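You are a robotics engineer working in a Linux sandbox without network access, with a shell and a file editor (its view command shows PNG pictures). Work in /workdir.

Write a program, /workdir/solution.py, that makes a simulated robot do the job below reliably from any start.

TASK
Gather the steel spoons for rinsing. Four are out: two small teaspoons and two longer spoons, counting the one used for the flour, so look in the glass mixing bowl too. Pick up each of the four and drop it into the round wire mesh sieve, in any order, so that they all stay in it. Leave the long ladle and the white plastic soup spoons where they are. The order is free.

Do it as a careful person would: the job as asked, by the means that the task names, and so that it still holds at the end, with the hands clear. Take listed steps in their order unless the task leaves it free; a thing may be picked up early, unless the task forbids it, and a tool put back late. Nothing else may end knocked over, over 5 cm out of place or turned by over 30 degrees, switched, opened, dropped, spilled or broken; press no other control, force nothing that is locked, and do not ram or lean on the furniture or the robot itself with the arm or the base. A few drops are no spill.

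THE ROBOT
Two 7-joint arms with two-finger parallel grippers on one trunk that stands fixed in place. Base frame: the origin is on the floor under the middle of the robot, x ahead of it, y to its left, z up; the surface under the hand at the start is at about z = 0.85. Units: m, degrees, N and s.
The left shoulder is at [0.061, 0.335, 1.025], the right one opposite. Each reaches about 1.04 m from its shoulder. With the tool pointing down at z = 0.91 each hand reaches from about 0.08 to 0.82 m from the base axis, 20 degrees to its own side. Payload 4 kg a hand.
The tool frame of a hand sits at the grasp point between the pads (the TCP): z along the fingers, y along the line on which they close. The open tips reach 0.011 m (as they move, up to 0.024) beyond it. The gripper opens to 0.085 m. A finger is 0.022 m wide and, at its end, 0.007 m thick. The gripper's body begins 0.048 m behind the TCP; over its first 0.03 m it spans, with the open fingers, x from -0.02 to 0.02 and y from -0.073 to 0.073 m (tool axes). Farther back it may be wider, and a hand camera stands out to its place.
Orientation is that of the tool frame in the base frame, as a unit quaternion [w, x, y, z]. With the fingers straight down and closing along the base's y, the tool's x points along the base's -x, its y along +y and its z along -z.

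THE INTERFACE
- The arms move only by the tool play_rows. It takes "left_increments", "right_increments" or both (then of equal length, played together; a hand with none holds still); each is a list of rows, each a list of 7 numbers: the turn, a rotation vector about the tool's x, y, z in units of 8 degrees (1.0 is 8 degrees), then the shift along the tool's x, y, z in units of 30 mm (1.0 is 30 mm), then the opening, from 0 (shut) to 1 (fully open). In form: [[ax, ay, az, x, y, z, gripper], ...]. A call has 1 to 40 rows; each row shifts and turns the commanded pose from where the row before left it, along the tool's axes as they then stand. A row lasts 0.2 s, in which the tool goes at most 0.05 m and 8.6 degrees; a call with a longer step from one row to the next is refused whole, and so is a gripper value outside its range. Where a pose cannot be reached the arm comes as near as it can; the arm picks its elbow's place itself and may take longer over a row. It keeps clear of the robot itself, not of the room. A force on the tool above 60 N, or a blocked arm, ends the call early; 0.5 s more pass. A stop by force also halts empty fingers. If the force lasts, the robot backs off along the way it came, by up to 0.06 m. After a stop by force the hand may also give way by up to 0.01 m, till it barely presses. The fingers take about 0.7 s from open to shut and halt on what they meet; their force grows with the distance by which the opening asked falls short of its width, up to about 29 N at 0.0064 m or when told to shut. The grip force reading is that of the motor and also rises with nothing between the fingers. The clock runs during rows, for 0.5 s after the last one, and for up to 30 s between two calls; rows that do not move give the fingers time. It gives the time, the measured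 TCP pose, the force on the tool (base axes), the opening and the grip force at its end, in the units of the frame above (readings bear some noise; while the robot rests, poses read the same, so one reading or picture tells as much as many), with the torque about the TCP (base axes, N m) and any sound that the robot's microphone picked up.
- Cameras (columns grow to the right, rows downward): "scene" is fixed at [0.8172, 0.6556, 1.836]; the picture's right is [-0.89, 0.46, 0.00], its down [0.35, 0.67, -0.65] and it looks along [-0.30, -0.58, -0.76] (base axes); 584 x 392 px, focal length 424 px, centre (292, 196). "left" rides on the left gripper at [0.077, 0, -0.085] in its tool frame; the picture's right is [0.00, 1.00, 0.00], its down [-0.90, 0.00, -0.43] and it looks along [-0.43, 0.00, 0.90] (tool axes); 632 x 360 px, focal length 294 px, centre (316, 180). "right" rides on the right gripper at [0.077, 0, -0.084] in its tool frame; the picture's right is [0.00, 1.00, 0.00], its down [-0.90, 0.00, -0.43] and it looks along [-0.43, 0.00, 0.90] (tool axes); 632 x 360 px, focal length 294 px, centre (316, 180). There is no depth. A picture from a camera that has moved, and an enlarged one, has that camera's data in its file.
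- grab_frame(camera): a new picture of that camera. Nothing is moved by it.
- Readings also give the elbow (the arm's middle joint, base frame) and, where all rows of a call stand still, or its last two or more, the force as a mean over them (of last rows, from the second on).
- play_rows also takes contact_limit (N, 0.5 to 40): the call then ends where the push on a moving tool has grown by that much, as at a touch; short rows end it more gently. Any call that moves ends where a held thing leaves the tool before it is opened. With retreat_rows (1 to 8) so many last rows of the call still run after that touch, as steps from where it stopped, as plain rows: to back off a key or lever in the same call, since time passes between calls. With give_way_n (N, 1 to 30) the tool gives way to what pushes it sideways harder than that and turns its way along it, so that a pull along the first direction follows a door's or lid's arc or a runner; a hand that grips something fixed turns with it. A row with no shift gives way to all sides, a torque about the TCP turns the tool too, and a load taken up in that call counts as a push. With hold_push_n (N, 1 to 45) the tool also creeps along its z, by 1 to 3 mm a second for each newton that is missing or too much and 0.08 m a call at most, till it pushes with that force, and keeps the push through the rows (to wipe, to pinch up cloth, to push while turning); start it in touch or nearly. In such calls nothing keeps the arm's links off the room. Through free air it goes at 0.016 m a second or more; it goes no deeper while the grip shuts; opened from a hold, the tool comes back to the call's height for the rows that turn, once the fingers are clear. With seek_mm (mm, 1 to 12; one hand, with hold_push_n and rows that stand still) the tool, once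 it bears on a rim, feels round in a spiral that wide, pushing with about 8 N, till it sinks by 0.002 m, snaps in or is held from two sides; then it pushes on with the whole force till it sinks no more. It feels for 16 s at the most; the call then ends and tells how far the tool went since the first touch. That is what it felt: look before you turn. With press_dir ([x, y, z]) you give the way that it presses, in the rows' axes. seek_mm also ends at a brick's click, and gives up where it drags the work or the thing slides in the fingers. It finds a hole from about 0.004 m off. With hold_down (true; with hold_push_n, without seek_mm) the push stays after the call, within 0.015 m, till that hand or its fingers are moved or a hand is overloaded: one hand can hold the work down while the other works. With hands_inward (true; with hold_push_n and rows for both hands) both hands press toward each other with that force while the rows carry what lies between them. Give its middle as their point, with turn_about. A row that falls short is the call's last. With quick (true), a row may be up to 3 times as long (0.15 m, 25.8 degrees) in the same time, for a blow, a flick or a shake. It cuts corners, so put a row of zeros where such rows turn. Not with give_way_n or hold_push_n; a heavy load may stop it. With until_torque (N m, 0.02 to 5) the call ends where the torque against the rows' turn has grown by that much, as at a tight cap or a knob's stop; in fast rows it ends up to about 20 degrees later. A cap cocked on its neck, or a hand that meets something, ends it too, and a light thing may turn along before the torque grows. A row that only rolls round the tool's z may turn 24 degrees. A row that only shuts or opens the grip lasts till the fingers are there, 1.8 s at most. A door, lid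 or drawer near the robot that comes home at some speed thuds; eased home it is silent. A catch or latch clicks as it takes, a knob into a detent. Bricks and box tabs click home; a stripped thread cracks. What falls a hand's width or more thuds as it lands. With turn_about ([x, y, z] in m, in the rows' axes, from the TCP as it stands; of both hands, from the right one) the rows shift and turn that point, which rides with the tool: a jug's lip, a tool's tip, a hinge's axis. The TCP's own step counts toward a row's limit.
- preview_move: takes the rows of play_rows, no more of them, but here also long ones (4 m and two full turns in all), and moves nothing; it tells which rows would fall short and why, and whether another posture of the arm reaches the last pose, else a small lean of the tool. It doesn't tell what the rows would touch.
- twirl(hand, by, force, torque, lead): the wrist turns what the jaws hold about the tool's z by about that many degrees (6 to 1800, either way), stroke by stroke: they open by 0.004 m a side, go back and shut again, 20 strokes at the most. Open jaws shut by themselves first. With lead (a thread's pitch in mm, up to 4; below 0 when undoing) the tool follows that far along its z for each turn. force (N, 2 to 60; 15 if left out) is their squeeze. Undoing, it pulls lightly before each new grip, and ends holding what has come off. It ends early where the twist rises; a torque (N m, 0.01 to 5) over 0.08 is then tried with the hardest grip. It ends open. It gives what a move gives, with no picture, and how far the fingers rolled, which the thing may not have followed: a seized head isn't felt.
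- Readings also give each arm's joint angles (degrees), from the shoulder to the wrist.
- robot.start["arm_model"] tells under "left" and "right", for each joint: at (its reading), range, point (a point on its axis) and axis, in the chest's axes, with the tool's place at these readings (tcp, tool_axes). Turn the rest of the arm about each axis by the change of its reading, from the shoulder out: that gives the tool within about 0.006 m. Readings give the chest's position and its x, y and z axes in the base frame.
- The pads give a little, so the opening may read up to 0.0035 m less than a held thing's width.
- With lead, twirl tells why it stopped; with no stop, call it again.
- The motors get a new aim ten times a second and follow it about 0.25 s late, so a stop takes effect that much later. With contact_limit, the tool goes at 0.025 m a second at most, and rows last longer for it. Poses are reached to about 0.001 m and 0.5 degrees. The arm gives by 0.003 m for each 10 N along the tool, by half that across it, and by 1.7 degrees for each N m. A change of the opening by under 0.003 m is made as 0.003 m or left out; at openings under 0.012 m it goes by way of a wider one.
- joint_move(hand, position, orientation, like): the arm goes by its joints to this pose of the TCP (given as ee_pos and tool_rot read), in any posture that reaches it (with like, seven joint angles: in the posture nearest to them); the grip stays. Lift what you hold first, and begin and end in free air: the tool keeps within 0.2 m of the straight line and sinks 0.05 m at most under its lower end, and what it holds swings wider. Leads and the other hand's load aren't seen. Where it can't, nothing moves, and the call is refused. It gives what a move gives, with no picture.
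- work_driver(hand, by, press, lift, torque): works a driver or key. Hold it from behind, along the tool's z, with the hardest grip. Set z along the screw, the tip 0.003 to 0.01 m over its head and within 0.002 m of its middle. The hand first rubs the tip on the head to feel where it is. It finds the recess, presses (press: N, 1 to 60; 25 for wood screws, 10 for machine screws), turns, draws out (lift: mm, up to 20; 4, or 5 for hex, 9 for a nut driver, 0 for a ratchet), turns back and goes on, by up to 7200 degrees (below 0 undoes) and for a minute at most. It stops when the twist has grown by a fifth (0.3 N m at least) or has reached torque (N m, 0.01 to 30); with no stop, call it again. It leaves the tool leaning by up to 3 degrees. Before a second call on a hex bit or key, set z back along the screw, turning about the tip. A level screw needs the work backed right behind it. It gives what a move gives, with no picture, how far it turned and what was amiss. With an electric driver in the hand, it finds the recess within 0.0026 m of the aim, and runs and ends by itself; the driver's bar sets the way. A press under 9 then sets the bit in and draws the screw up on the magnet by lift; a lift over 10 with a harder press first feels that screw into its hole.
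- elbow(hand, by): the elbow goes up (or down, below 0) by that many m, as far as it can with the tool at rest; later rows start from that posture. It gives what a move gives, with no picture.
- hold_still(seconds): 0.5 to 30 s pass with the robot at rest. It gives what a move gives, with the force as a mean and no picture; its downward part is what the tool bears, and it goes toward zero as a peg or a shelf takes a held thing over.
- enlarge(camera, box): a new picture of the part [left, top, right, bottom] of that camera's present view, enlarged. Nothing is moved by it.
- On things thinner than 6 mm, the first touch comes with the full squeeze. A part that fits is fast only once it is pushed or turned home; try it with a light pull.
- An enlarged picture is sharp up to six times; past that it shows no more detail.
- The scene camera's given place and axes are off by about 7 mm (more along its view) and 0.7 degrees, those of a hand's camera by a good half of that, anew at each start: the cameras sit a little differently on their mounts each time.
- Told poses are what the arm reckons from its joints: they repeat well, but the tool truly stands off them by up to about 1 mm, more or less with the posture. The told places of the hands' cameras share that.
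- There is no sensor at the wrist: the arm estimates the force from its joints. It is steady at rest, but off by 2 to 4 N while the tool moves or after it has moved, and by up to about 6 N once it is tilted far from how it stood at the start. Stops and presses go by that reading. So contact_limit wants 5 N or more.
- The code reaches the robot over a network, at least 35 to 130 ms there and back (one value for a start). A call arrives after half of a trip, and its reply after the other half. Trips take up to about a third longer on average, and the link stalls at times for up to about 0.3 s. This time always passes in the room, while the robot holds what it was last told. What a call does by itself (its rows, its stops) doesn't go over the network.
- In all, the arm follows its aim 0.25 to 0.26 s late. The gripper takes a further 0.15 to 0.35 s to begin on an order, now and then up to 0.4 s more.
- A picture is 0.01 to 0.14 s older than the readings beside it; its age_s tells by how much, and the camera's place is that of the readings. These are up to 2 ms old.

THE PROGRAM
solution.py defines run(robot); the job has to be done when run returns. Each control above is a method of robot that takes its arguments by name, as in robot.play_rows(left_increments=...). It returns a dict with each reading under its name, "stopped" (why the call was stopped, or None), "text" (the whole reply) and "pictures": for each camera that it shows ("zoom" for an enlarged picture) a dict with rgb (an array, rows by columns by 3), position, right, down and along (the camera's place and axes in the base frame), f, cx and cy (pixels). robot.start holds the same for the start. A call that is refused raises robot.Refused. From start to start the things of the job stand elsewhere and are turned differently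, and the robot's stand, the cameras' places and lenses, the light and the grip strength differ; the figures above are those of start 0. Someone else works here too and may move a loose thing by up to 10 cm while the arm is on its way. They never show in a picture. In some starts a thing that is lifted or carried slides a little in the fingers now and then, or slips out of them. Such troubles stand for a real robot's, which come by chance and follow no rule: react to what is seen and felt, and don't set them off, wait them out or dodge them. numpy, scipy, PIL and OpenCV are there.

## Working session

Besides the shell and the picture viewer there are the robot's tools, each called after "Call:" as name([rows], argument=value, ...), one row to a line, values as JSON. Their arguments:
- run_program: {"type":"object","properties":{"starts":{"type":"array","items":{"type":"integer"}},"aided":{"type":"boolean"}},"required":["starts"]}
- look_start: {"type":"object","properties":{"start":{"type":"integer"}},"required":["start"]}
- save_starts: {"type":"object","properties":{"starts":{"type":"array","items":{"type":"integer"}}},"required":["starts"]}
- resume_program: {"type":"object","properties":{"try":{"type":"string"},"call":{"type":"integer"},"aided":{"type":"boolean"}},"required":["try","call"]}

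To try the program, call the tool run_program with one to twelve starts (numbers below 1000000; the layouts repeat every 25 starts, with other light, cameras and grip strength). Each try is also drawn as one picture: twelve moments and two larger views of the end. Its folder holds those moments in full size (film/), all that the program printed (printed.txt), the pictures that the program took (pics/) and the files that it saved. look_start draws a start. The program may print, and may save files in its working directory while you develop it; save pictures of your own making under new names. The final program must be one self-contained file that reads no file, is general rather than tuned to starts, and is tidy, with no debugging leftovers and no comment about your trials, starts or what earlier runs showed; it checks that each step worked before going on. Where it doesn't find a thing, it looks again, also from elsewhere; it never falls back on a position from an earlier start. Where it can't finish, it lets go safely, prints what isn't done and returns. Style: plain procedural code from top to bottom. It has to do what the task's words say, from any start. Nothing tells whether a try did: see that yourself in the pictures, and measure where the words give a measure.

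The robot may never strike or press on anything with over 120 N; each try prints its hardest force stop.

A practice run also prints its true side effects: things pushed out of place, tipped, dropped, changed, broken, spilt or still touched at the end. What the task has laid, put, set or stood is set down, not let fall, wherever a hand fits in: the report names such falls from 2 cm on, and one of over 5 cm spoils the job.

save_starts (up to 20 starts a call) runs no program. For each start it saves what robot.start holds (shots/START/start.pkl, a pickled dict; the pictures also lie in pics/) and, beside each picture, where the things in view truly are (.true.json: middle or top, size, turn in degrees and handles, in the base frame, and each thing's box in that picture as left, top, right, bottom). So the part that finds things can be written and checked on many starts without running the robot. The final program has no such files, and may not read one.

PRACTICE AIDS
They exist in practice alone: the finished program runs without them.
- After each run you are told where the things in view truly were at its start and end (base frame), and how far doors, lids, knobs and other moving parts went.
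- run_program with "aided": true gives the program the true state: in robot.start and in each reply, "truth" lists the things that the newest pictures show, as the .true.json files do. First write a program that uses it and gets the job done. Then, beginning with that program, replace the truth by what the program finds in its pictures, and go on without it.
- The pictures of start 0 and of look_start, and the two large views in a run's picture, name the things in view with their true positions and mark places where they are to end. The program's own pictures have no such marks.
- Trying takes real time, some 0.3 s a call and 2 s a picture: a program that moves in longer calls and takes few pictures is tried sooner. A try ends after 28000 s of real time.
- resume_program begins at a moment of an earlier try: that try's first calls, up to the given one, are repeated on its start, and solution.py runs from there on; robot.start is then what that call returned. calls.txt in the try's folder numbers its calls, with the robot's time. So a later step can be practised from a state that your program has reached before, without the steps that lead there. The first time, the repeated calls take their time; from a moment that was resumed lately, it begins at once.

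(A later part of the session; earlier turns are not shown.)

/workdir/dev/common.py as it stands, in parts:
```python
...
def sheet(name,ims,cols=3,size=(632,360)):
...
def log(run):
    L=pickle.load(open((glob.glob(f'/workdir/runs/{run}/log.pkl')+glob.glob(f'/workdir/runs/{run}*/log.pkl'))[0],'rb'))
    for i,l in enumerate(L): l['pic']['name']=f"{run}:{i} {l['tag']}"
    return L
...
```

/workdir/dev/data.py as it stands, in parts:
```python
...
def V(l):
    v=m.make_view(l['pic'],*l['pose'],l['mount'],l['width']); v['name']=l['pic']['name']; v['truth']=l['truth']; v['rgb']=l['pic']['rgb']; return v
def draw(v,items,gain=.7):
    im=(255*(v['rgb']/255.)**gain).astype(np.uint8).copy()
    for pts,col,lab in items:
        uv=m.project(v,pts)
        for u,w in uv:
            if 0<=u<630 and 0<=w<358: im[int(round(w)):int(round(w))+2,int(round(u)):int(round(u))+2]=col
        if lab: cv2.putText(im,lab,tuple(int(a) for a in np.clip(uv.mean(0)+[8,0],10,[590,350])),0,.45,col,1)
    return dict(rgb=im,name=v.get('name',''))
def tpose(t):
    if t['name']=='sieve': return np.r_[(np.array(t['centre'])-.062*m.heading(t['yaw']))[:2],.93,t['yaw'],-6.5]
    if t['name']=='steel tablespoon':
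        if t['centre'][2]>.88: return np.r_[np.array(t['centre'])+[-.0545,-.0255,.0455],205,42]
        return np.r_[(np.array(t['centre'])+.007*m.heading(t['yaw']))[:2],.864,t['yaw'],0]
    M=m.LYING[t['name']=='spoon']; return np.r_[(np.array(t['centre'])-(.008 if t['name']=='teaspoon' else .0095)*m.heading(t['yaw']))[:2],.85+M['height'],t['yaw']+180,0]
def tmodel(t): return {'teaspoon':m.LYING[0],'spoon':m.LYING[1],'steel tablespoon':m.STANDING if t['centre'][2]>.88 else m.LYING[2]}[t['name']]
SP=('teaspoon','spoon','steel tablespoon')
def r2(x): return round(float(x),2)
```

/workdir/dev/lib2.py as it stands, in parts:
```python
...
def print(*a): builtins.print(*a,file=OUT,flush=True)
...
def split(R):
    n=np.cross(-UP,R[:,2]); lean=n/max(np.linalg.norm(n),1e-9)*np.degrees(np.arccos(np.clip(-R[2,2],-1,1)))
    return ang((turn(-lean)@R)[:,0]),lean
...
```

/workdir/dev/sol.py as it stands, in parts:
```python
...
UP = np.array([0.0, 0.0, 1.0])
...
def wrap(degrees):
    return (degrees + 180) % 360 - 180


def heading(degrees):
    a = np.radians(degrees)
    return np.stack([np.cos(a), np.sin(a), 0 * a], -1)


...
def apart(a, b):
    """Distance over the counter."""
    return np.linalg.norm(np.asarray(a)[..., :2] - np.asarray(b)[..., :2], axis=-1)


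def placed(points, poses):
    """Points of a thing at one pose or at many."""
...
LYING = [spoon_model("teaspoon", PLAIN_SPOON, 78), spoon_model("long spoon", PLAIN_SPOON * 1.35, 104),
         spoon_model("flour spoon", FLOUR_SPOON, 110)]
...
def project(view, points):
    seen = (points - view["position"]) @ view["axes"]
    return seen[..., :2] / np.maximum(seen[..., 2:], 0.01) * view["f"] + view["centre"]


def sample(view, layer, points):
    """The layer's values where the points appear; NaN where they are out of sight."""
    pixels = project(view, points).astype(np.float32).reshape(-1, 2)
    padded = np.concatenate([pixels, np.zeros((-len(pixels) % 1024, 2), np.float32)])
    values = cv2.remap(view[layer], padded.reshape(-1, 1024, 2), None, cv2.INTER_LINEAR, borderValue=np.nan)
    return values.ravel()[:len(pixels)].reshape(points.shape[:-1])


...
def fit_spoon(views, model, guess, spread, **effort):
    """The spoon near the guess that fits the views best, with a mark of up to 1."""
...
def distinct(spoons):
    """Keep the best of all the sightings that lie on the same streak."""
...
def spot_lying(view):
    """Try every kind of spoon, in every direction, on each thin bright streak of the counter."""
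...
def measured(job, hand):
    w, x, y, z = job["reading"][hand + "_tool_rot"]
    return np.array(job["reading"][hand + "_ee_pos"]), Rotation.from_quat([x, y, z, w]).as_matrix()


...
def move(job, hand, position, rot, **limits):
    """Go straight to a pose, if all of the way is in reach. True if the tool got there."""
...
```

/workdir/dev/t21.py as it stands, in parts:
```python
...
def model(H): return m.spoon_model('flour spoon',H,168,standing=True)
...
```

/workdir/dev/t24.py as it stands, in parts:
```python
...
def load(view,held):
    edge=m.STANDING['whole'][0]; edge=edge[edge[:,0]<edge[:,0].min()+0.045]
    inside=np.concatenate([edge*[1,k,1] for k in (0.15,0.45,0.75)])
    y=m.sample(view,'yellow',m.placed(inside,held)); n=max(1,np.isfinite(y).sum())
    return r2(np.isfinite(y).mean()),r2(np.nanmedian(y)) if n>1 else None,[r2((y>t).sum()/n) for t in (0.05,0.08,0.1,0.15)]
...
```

```bash
cd /workdir && grep -vE "set_fingers 1.000|^    look [0-9]+$" runs/014_start83/trace.txt | grep -vE "(travel|move|set_fingers) .* t [0-9.]+  *$" | python3 -c "
import sys,re
for l in sys.stdin:
    l=re.sub(r'(spo|ste|sie)\[[^\]]*\]\S*\s?','',l.rstrip()); print(l[:200])" | tail -32; cd dev; cat > t40.py <<'EOF'
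from data import *
L=log('014_start83'); print([(i,l['tag']) for i,l in enumerate(L)][20:])
idx=[6,9,10,11]+[i for i,l in enumerate(L) if l['tag']=='survey'][-10:][1:2]+[i for i,l in enumerate(L) if l['tag']=='survey'][-4:]
sheet('a',[L[i]['pic'] for i in idx],3,(632,360))
EOF
python t40.py
```

```text
  = choose_drop -5.869
    look 19 tea[0.42, 0.038, 0.857]128/18 tea[0.354, -0.009, 0.896]-178/42 
  = follow [0.3250 0.0104 0.9309 269.5 -6.5] 0.86
  = fit_in_hand [0.0000 0.0000 -0.0140 0.0 0.0]
    look 20 tea[0.42, 0.038, 0.857]128/18 tea[0.354, -0.009, 0.896]-178/42 
  = follow [0.3249 0.0101 0.9309 269.3 -6.5] 0.78
  = fit_in_hand [0.0000 0.0000 -0.0140 0.0 0.0]
    look 21 tea[0.42, 0.038, 0.857]128/18 tea[0.354, -0.009, 0.896]-178/42 
  = follow [0.3257 0.0121 0.9309 269.1 -6.5] 0.87
  = lower_into_sieve True
  = fetch True
> look_in_bowl
    look 22 tea[0.42, 0.038, 0.857]128/18 tea[0.356, -0.01, 0.895]-179/40 
    look 23 tea[0.42, 0.038, 0.857]128/18 tea[0.356, -0.01, 0.895]-179/40 
  = find_mixing_bowl [0.7920 -0.1740 0.8700]
  = spot_standing <flour spoonS [0.8198 -0.0327 0.9517 88.0 44.9] 0.32>
  = look_in_bowl None
> survey
  = find_sieve [0.3281 0.0110 0.9322 270.4 -6.5]
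  = find_mixing_bowl [0.7920 -0.1700 0.8700]
  = outside_sieve (<teaspoon [0.4200 0.0273 0.8593 306.6 0.0] 0.97>)
> look_over
    look 34 tea[0.42, 0.038, 0.857]128/18 tea[0.356, -0.01, 0.895]-179/40 
  = follow [0.3283 0.0121 0.9322 269.4 -6.5] 0.66
  = outside_sieve ()
  = look_over None
> look_in_bowl
    look 35 tea[0.42, 0.038, 0.857]128/18 tea[0.356, -0.01, 0.895]-179/40 
    look 36 tea[0.42, 0.038, 0.857]128/18 tea[0.356, -0.01, 0.895]-179/40 
  = find_mixing_bowl [0.7920 -0.1740 0.8700]
  = spot_standing <flour spoonS [0.8229 -0.0349 0.9460 78.8 47.2] 0.33>
  = look_in_bowl None
[(20, 'lower_into_sieve'), (21, 'lower_into_sieve'), (22, 'look_in_bowl'), (23, 'look_in_bowl'), (24, 'survey'), (25, 'survey'), (26, 'survey'), (27, 'survey'), (28, 'survey'), (29, 'survey'), (30, 'survey'), (31, 'survey'), (32, 'survey'), (33, 'survey'), (34, 'look_over'), (35, 'look_in_bowl'), (36, 'look_in_bowl')]
```

View /workdir/out/a.png

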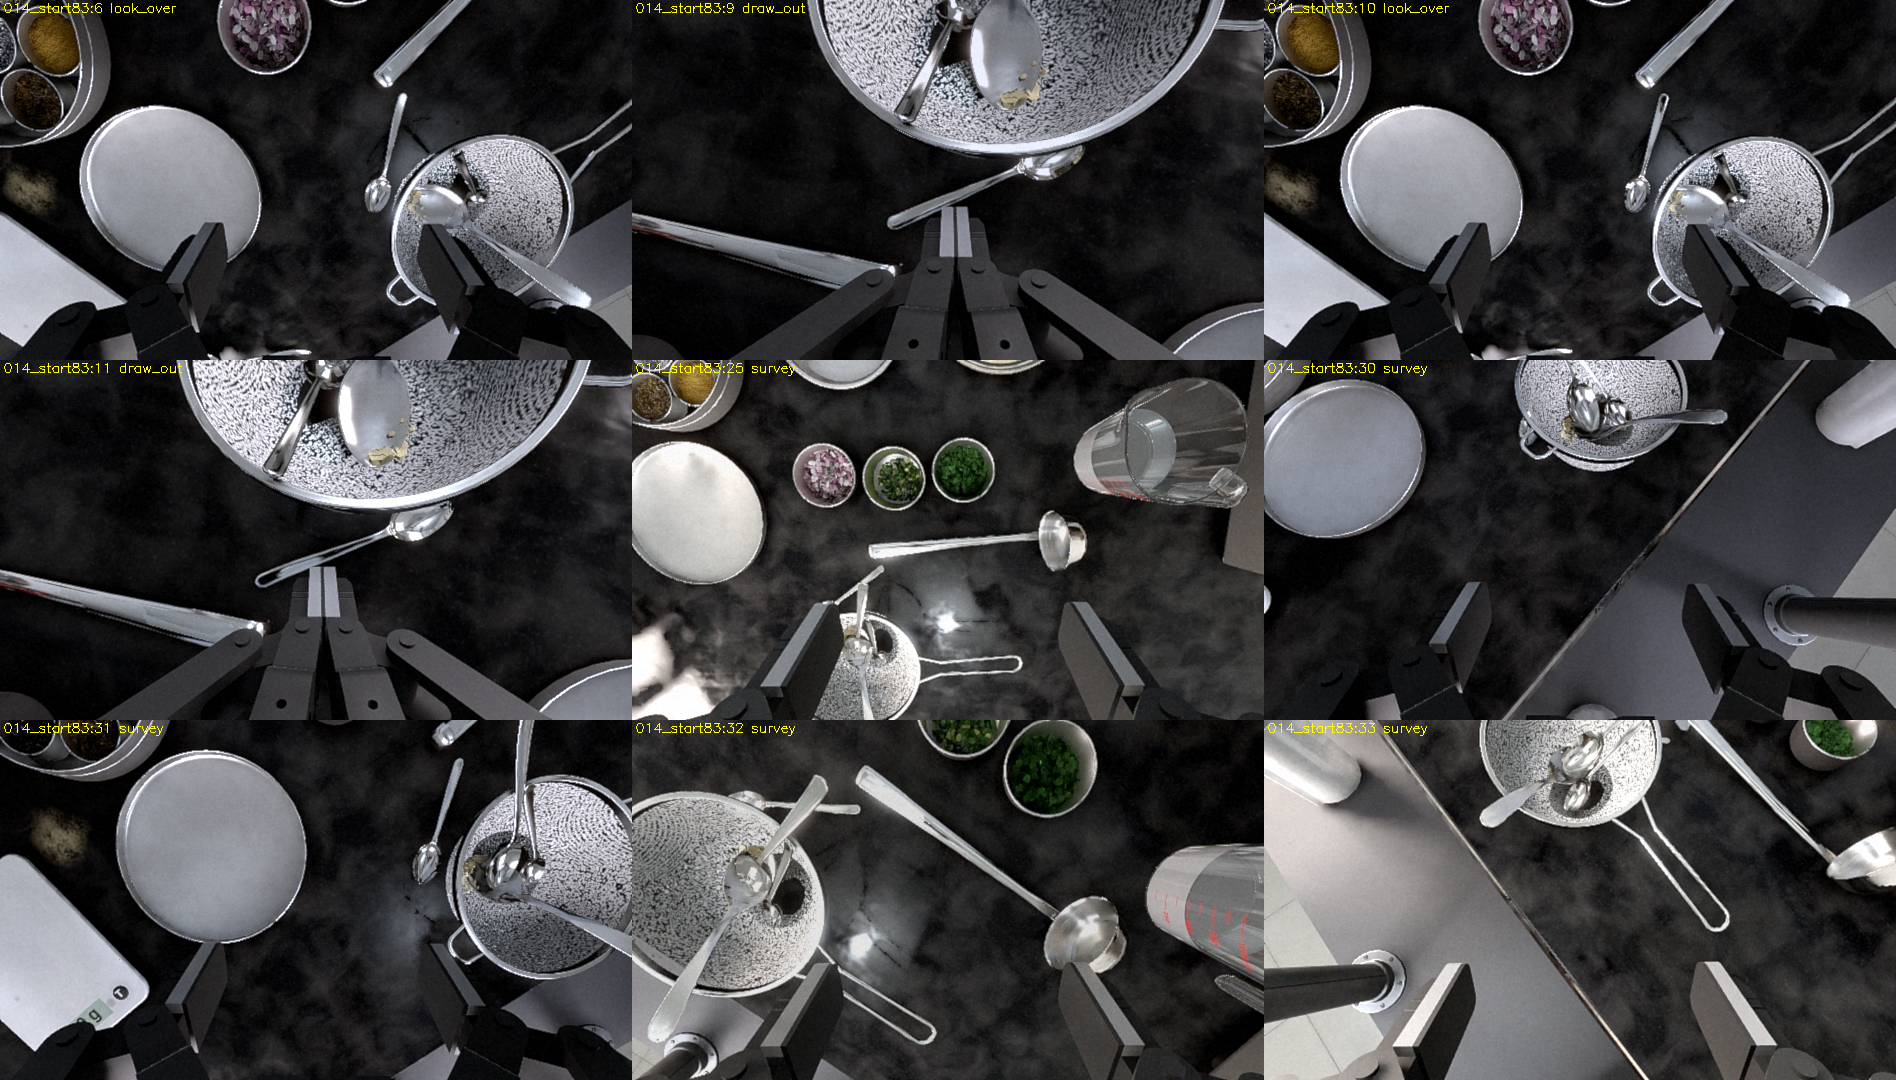

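```bash
cd /workdir && grep -n "play_rows\|grab" runs/014_start83/calls.txt | sed -n '/ 50[0-9]\./,/ 515\./p' | head -20; cat > dev/x3.py <<'EOF'

def run(robot):
    hand='left'
    job=dict(robot=robot,reading=robot.start,aim={},opening={hand:0.0},mount={hand:np.array([0.0794,-0.0029,-0.0943])})
    job['aim'][hand]=measured(job,hand); p,rot=job['aim'][hand]
    def show(tag):
        r=job['reading']; T=[(t['centre'],t['yaw'],t['tilt']) for t in robot.grab_frame(camera=hand).get('truth',[]) if t['name']=='teaspoon']
        print(tag,r['clock'],r['left_ee_pos'],r['left_contact_force'],r['stopped'],T); print('   ',[l for l in r['text'].split('\n') if not l.startswith(('left_','right_','chest','clock'))])
    show('start')
    position=np.array([0.4343,0.0196,0.8854])-0.004*heading(15)
    move(job,hand,position,rot,contact_limit=8); show('near')
    d=(-UP@rot).tolist()
    job['reading']=robot.play_rows(left_increments=[[0]*7]*10,hold_push_n=8,press_dir=d); show('press')
    step=(heading(15)@rot*0.007/0.03).tolist()
    job['reading']=robot.play_rows(left_increments=[[0]*7]*5+[[0,0,0,*step,0]]*10,hold_push_n=8,press_dir=d); show('draw')
EOF
cat dev/sol.py dev/x3.py > solution.py
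```

```text
462:462 506.4 s play_rows
464:464 507.7 s play_rows
466:466 508.7 s play_rows
467:467 508.8 s grab_frame
469:469 511.5 s play_rows
471:471 512.2 s play_rows
473:473 513.2 s play_rows
475:475 514.0 s play_rows
477:477 515.6 s play_rows
```

Call:
resume_program(try="014_start83", call=467, aided=true)

```text
start 83: the program ran to its end; ended at 518 s after 8 calls; force stops 0; side effects: spice spoon is still touched; picture: runs/015_start83/film.png
truly, at the start (base frame, m): teaspoon middle [0.34, 0.17, 0.857], turned 0.0 degrees; sieve middle [0.33, -0.05, 0.896], turned -90.0 degrees; teaspoon middle [0.53, 0.11, 0.857], turned 0.0 degrees; spoon middle [0.224, 0.394, 0.859], turned 62.0 degrees; steel tablespoon middle [0.768, -0.217, 0.905], turned -152.0 degrees; ladle middle [0.5, -0.15, 0.894], turned -86.0 degrees; chopped coriander bowl middle [0.605, -0.14, 0.868], turned -90.0 degrees; chopped green chilli bowl middle [0.595, -0.045, 0.868], turned -90.0 degrees; spice box lid middle [0.545, 0.26, 0.857], turned -90.0 degrees; chopped onion bowl middle [0.6, 0.05, 0.868], turned -90.0 degrees; kitchen scale tare button middle [0.482, 0.45, 0.869], slid to -0.0 (shut 0.0, open 0.002); measuring jug middle [0.615, -0.365, 0.922], turned -125.0 degrees; kitchen scale middle [0.565, 0.51, 0.859], turned -87.0 degrees; glass mixing bowl middle [0.802, -0.181, 0.89], turned -90.0 degrees; cumin seed cup middle [0.703, 0.274, 0.868], turned -90.0 degrees; top brown cabinet drawer middle [0.472, 0.35, 0.728], slid to 0.0 (shut 0.0, open 0.575)
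truly, at the end (base frame, m): teaspoon middle [0.484, 0.054, 0.857], turned 129.0 degrees; sieve middle [0.328, -0.05, 0.896], turned -90.0 degrees; teaspoon middle [0.354, -0.009, 0.896], turned -178.0 degrees; spoon middle [0.309, 0.374, 0.859], turned 51.0 degrees; steel tablespoon middle [0.285, 0.01, 0.902], turned -161.0 degrees; chopped onion bowl middle [0.6, 0.05, 0.868], turned -90.0 degrees; chopped green chilli bowl middle [0.595, -0.045, 0.868], turned -90.0 degrees; chopped coriander bowl middle [0.605, -0.14, 0.868], turned -90.0 degrees; spice box lid middle [0.545, 0.26, 0.857], turned -90.0 degrees; ladle middle [0.507, -0.15, 0.894], turned -90.0 degrees; coriander powder cup middle [0.722, 0.213, 0.868], turned -90.0 degrees; soup spoon middle [0.785, 0.05, 0.869], turned 104.0 degrees; small steel plate middle [0.802, 0.024, 0.86], turned -90.0 degrees; cumin seed cup middle [0.703, 0.274, 0.868], turned -90.0 degrees; big burner knob middle [0.456, -0.69, 0.906], turned to 0.0 degrees (shut 0.0, open 170.0); used soup spoon middle [0.829, -0.017, 0.869], turned 24.0 degrees
truly, parts that move: kitchen scale tare button slides from 0 (shut) to 2 (open) mm: -0 at the start, -0 to -0 on the way, -0 at the end; top brown cabinet drawer slides from 0 (shut) to 575 (open) mm: 0 at the start, 0 to 0 on the way, 0 at the end; small burner knob turns from 0 (shut) to 170 (open) degrees: 0 at the start, 0 to 0 on the way, 0 at the end; big burner knob turns from 0 (shut) to 170 (open) degrees: 0 at the start, 0 to 0 on the way, 0 at the end
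start 508.8 [0.4557, 0.0257, 0.9282] [2.1, 0.5, 0.7] None [([0.418, 0.037, 0.857], 128.0, 3), ([0.354, -0.009, 0.896], -178.0, 42)]
    ['taken']
near 511.4 [0.4311, 0.0178, 0.8862] [3.1, 0.7, 1.6] None [([0.418, 0.037, 0.857], 128.0, 3), ([0.354, -0.009, 0.896], -178.0, 42)]
    ["left joints allow a turn about the tool's z of: [90.0, -350.0]"]
press 514.0 [0.431, 0.0176, 0.8838] [2.0, 1.3, 7.9] None [([0.418, 0.037, 0.857], 128.0, 0), ([0.354, -0.009, 0.896], -178.0, 42)]
    ["left joints allow a turn about the tool's z of: [90.0, -350.0]"]
draw 517.6 [0.4976, 0.0353, 0.884] [-1.1, -1.2, 8.3] None [([0.484, 0.054, 0.857], 129.0, 6), ([0.354, -0.009, 0.896], -178.0, 42)]
    ["left joints allow a turn about the tool's z of: [60.0, -340.0]"]
```

```bash
cd /workdir/dev && cat > t41.py <<'EOF'
from data import *
L=log('014_start83'); v=V(L[34]); S=m.distinct(m.spot_lying(v)); print([(s['model']['name'],s['pose'].round(3).tolist(),r2(s['mark'])) for s in S[:4]])
s=m.fit_spoon([v],m.LYING[0],[0.42,0.0273,0.8593,306.6,0],[.01,.01,0,5,0]); print(s['pose'],s['mark'])
im=draw(v,[(m.placed(m.LYING[0]['whole'][0],s['pose']),(255,0,0),'')])
u=m.project(v,s['pose'][:3]).astype(int); crop=lambda im:cv2.resize(im[max(0,u[1]-90):u[1]+90,max(0,u[0]-120):u[0]+120],None,fx=3,fy=3,interpolation=cv2.INTER_CUBIC)
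sheet('a',[crop(v['rgb']),crop(im['rgb'])],2,(720,540))
EOF
python t41.py
```

```text
[('teaspoon', [0.419, 0.036, 0.859, 303.471, 0.0], 0.63), ('teaspoon', [0.394, -0.021, 0.859, 323.123, 0.0], 0.55), ('teaspoon', [0.691, 0.24, 0.859, 109.116, 0.0], 0.48), ('flour spoon', [0.331, 0.094, 0.859, 335.131, 0.0], 0.44)]
[4.23856835e-01 2.98963958e-02 8.59300000e-01 3.06736721e+02
 0.00000000e+00] 0.8441794
```

View /workdir/out/a.png

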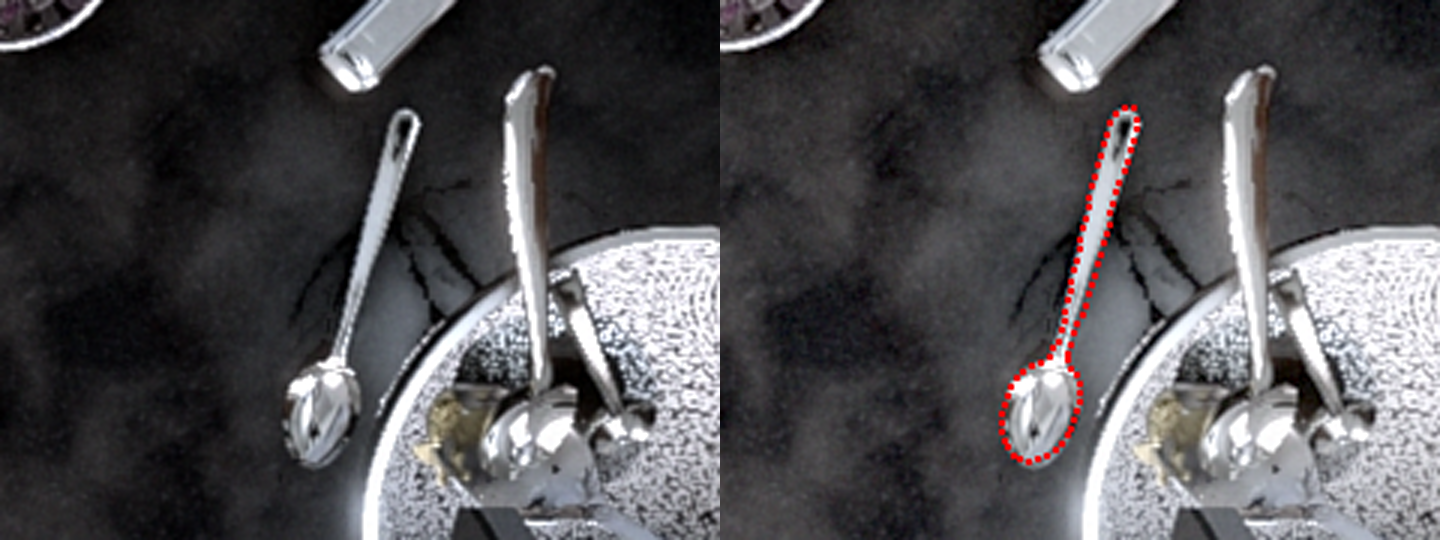

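```bash
cd /workdir/dev && cat > t42.py <<'EOF'
from data import *
import sys
R=[]
for d in sorted(glob.glob('/workdir/runs/01[234]_*'))[int(sys.argv[1])::2]:
    L=log(os.path.basename(d)); ns=0
    for i,l in enumerate(L):
        if l['tag'] not in('survey','look_over'): continue
        ns+=1
        if ns>26: break
        v=V(l); T=[t for t in l['truth'] if t['name'] in SP and t['centre'][2]<.875]; SV=[tpose(t) for t in l['truth'] if t['name']=='sieve']
        S=m.spot_lying(v)
        S2=[m.fit_spoon([v],s['model'],s['pose'],[.01,.01,0,5,0]) if s['mark']>.45 else s for s in S]
        for k,SS in enumerate((S,S2)):
            SS=m.distinct([s for s in SS if s['pose'][0]<.72 and s['pose'][1]>-.48 and all(m.apart(s['pose'],c)>.07 for c in SV)])
            for s in SS:
                hit=[t for t in T if m.apart(tpose(t),s['pose'])<.03]
                ok=bool(hit) and tmodel(hit[0]) is s['model'] and m.apart(tpose(hit[0]),s['pose'])<.012 and abs(wrap(tpose(hit[0])[3]-s['pose'][3]))<8
                R.append((k,l['tag'],'true' if ok else 'near' if hit else 'false',s['mark'],d[-11:],i,s['pose'].round(3).tolist(),s['model']['name']))
pickle.dump(R,open(f'/tmp/t42_{sys.argv[1]}.pkl','wb'))
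EOF
(OMP_NUM_THREADS=1 python t42.py 0 & OMP_NUM_THREADS=1 python t42.py 1; wait); cat > t43.py <<'EOF'
from data import *
R=pickle.load(open('/tmp/t42_0.pkl','rb'))+pickle.load(open('/tmp/t42_1.pkl','rb'))
for tag in('survey','look_over'):
  for k in(0,1):
    for c in('true','near','false'):
        M=np.array([r[3] for r in R if r[:3]==(k,tag,c)])
        if len(M): print(tag,k,c,len(M),[int((M>t).sum()) for t in(.55,.65,.72,.8,.9)],r2(M.max()))
for r in sorted([r for r in R if r[0]==1 and r[2]=='false'],key=lambda r:-r[3])[:10]: print(r[1],r2(r[3]),*r[4:])
EOF
python t43.py
```

```text
survey 0 true 160 [159, 152, 143, 125, 98] 1.0
survey 0 near 14 [8, 4, 2, 0, 0] 0.77
survey 0 false 1216 [242, 32, 1, 0, 0] 0.72
survey 1 true 160 [159, 152, 143, 125, 98] 1.0
survey 1 near 15 [8, 4, 2, 0, 0] 0.77
survey 1 false 1211 [262, 33, 1, 0, 0] 0.72
look_over 0 true 90 [90, 88, 83, 76, 66] 1.0
look_over 0 near 4 [3, 3, 1, 0, 0] 0.77
look_over 0 false 390 [33, 0, 0, 0, 0] 0.64
look_over 1 true 90 [90, 89, 84, 78, 66] 1.0
look_over 1 near 4 [3, 3, 1, 0, 0] 0.77
look_over 1 false 389 [34, 1, 0, 0, 0] 0.66
survey 0.72 012_start74 44 [0.6, -0.129, 0.859, 271.628, 0.0] teaspoon
survey 0.71 013_start78 5 [0.548, -0.078, 0.859, 271.584, 0.0] teaspoon
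survey 0.71 013_start80 7 [0.205, -0.105, 0.859, 265.224, 0.0] teaspoon
survey 0.7 012_start72 48 [0.595, -0.078, 0.859, 271.642, 0.0] teaspoon
survey 0.7 012_start68 41 [0.554, -0.185, 0.859, 94.561, 0.0] flour spoon
survey 0.7 013_start83 58 [0.489, -0.061, 0.859, 94.437, 0.0] teaspoon
survey 0.69 013_start75 5 [0.545, -0.084, 0.859, 271.4, 0.0] teaspoon
survey 0.69 012_start68 5 [0.546, -0.077, 0.859, 272.576, 0.0] teaspoon
survey 0.69 013_start80 25 [0.211, -0.097, 0.859, 266.316, 0.0] teaspoon
survey 0.68 013_start83 39 [0.489, -0.074, 0.859, 273.46, 0.0] teaspoon
```

```bash
cd /workdir/dev && cat > t44.py <<'EOF'
from data import *
R=pickle.load(open('/tmp/t42_0.pkl','rb'))+pickle.load(open('/tmp/t42_1.pkl','rb'))
sel=sorted([r for r in R if r[:3]==(1,'look_over','false')],key=lambda r:-r[3])[:6]+sorted([r for r in R if r[:3]==(1,'look_over','true')],key=lambda r:r[3])[:6]+sorted([r for r in R if r[:3]==(1,'look_over','near')],key=lambda r:-r[3])[:3]+sorted([r for r in R if r[:3]==(1,'survey','false')],key=lambda r:-r[3])[:3]
ims=[]
for r in sel:
    L=log(r[4]); v=V(L[r[5]]); M=[x for x in m.LYING if x['name']==r[7]][0]; P=np.array(r[6])
    im=draw(v,[(m.placed(M['whole'][0],P)[::2],(255,0,0),'')])['rgb']; u=m.project(v,P[:3]).astype(int); x0=int(np.clip(u[0]-110,0,412)); y0=int(np.clip(u[1]-110,0,140))
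    ims.append(dict(rgb=cv2.resize(im[y0:y0+220,x0:x0+220],None,fx=1.2,fy=1.2),name=f'{r[2]} {r[3]:.2f} {r[4][-2:]}:{r[5]} {r[7][:5]}'))
sheet('a',ims,6,(264,264))
EOF
python t44.py
```

```text
(no output)
```

View /workdir/out/a.png

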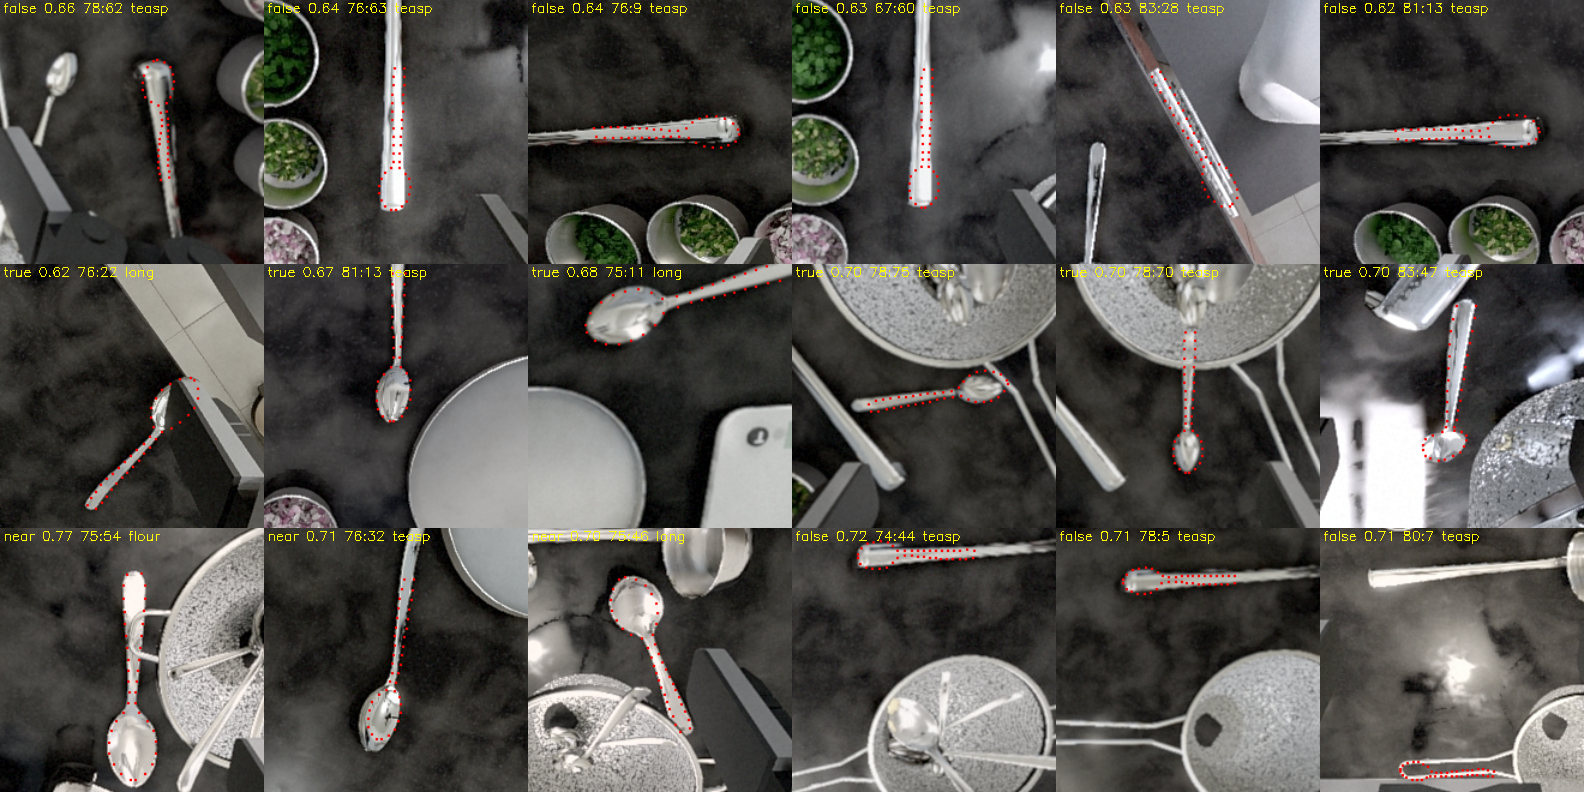

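```bash
cd /workdir/dev && cat > t45.py <<'EOF'
from data import *
from sol import *
R=[r for r in pickle.load(open('/tmp/t42_0.pkl','rb'))+pickle.load(open('/tmp/t42_1.pkl','rb')) if r[0]==1 and r[3]>.5]
def runs_on(view, model, pose):
    ends=[model['spine'][k]+np.outer(sign*np.linspace(0.008,0.035,8),[1,0,0]) for k,sign in((0,-1),(-1,1))]
    line=np.array(ends); 
    mid=np.fmax.reduce([sample(view,'peak',placed(line+[0,y,0],pose)) for y in (-.003,0,.003)])
    side=np.fmax(*[sample(view,'light',placed(line+[0,y,0],pose)) for y in (-.016,.016)])
    return np.nan_to_num(np.tanh((mid-side)/.5)).mean(1).max()
out=[]; cur=None
for r in sorted(R,key=lambda r:(r[4],r[5])):
    if cur is None or cur[0]!=r[4]: cur=(r[4],log(r[4])); vi=None
    if vi is None or vi[0]!=r[5]: vi=(r[5],V(cur[1][r[5]]))
    M=[x for x in LYING if x['name']==r[7]][0]
    out.append((r,runs_on(vi[1],M,np.array(r[6]))))
pickle.dump(out,open('/tmp/t45.pkl','wb'))
for tag in('survey','look_over'):
    for c in('true','near','false'):
        A=np.array([(r[3],g) for r,g in out if r[1:3]==(tag,c)]); M=A[:,0]-.5*np.clip(A[:,1]-.5,0,1)
        print(tag,c,len(A),'on',np.percentile(A[:,1],[10,50,90,97,100]).round(2),[int((A[:,0]>t).sum()) for t in(.55,.6,.65,.72)],[int((M>t).sum()) for t in(.55,.6,.65,.72)],r2(M.max()))
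for r,g in sorted([o for o in out if o[0][2]=='false'],key=lambda o:-(o[0][3]-.5*max(0,o[1]-.5)))[:12]: print(r[1],r2(r[3]),r2(g),*r[4:])
EOF
python t45.py
```

```text
survey true 160 on [-0.1   0.06  0.42  0.53  0.88] [159, 159, 152, 143] [158, 158, 151, 143] 1.0
survey near 8 on [-0.05  0.16  0.41  0.42  0.43] [8, 6, 4, 2] [8, 6, 4, 2] 0.77
survey false 410 on [0.25 0.99 1.   1.   1.  ] [262, 116, 33, 1] [31, 11, 2, 0] 0.66
look_over true 90 on [-0.14  0.09  0.38  0.63  0.89] [90, 90, 89, 84] [89, 89, 87, 83] 1.0
look_over near 3 on [0.15 0.21 0.74 0.83 0.87] [3, 3, 3, 1] [2, 2, 2, 1] 0.77
look_over false 64 on [0.13 0.99 1.   1.   1.  ] [34, 15, 1, 0] [5, 1, 0, 0] 0.63
survey 0.66 0.12 012_start73 1 [0.282, -0.13, 0.859, 96.218, 0.0] teaspoon
survey 0.66 0.12 012_start73 48 [0.597, -0.029, 0.859, 272.889, 0.0] teaspoon
survey 0.65 0.31 013_start75 65 [0.295, -0.09, 0.863, 274.532, 0.0] long spoon
survey 0.64 0.42 013_start75 64 [0.546, -0.104, 0.859, 272.342, 0.0] teaspoon
survey 0.64 0.37 012_start72 1 [0.281, -0.127, 0.859, 95.1, 0.0] teaspoon
survey 0.63 0.45 013_start80 16 [0.499, -0.099, 0.859, 272.757, 0.0] teaspoon
look_over 0.63 0.4 013_start83 28 [0.172, 0.333, 0.859, 270.732, 0.0] teaspoon
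survey 0.63 0.05 012_start74 42 [0.317, -0.03, 0.859, 112.562, 0.0] teaspoon
survey 0.62 0.12 013_start83 39 [0.448, 0.003, 0.859, 130.85, 0.0] teaspoon
survey 0.62 0.28 012_start67 58 [0.497, -0.095, 0.859, 273.103, 0.0] teaspoon
survey 0.61 0.5 012_start74 4 [0.599, -0.157, 0.859, 274.435, 0.0] teaspoon
survey 0.61 0.05 013_start75 5 [0.289, -0.086, 0.863, 276.843, 0.0] long spoon
```

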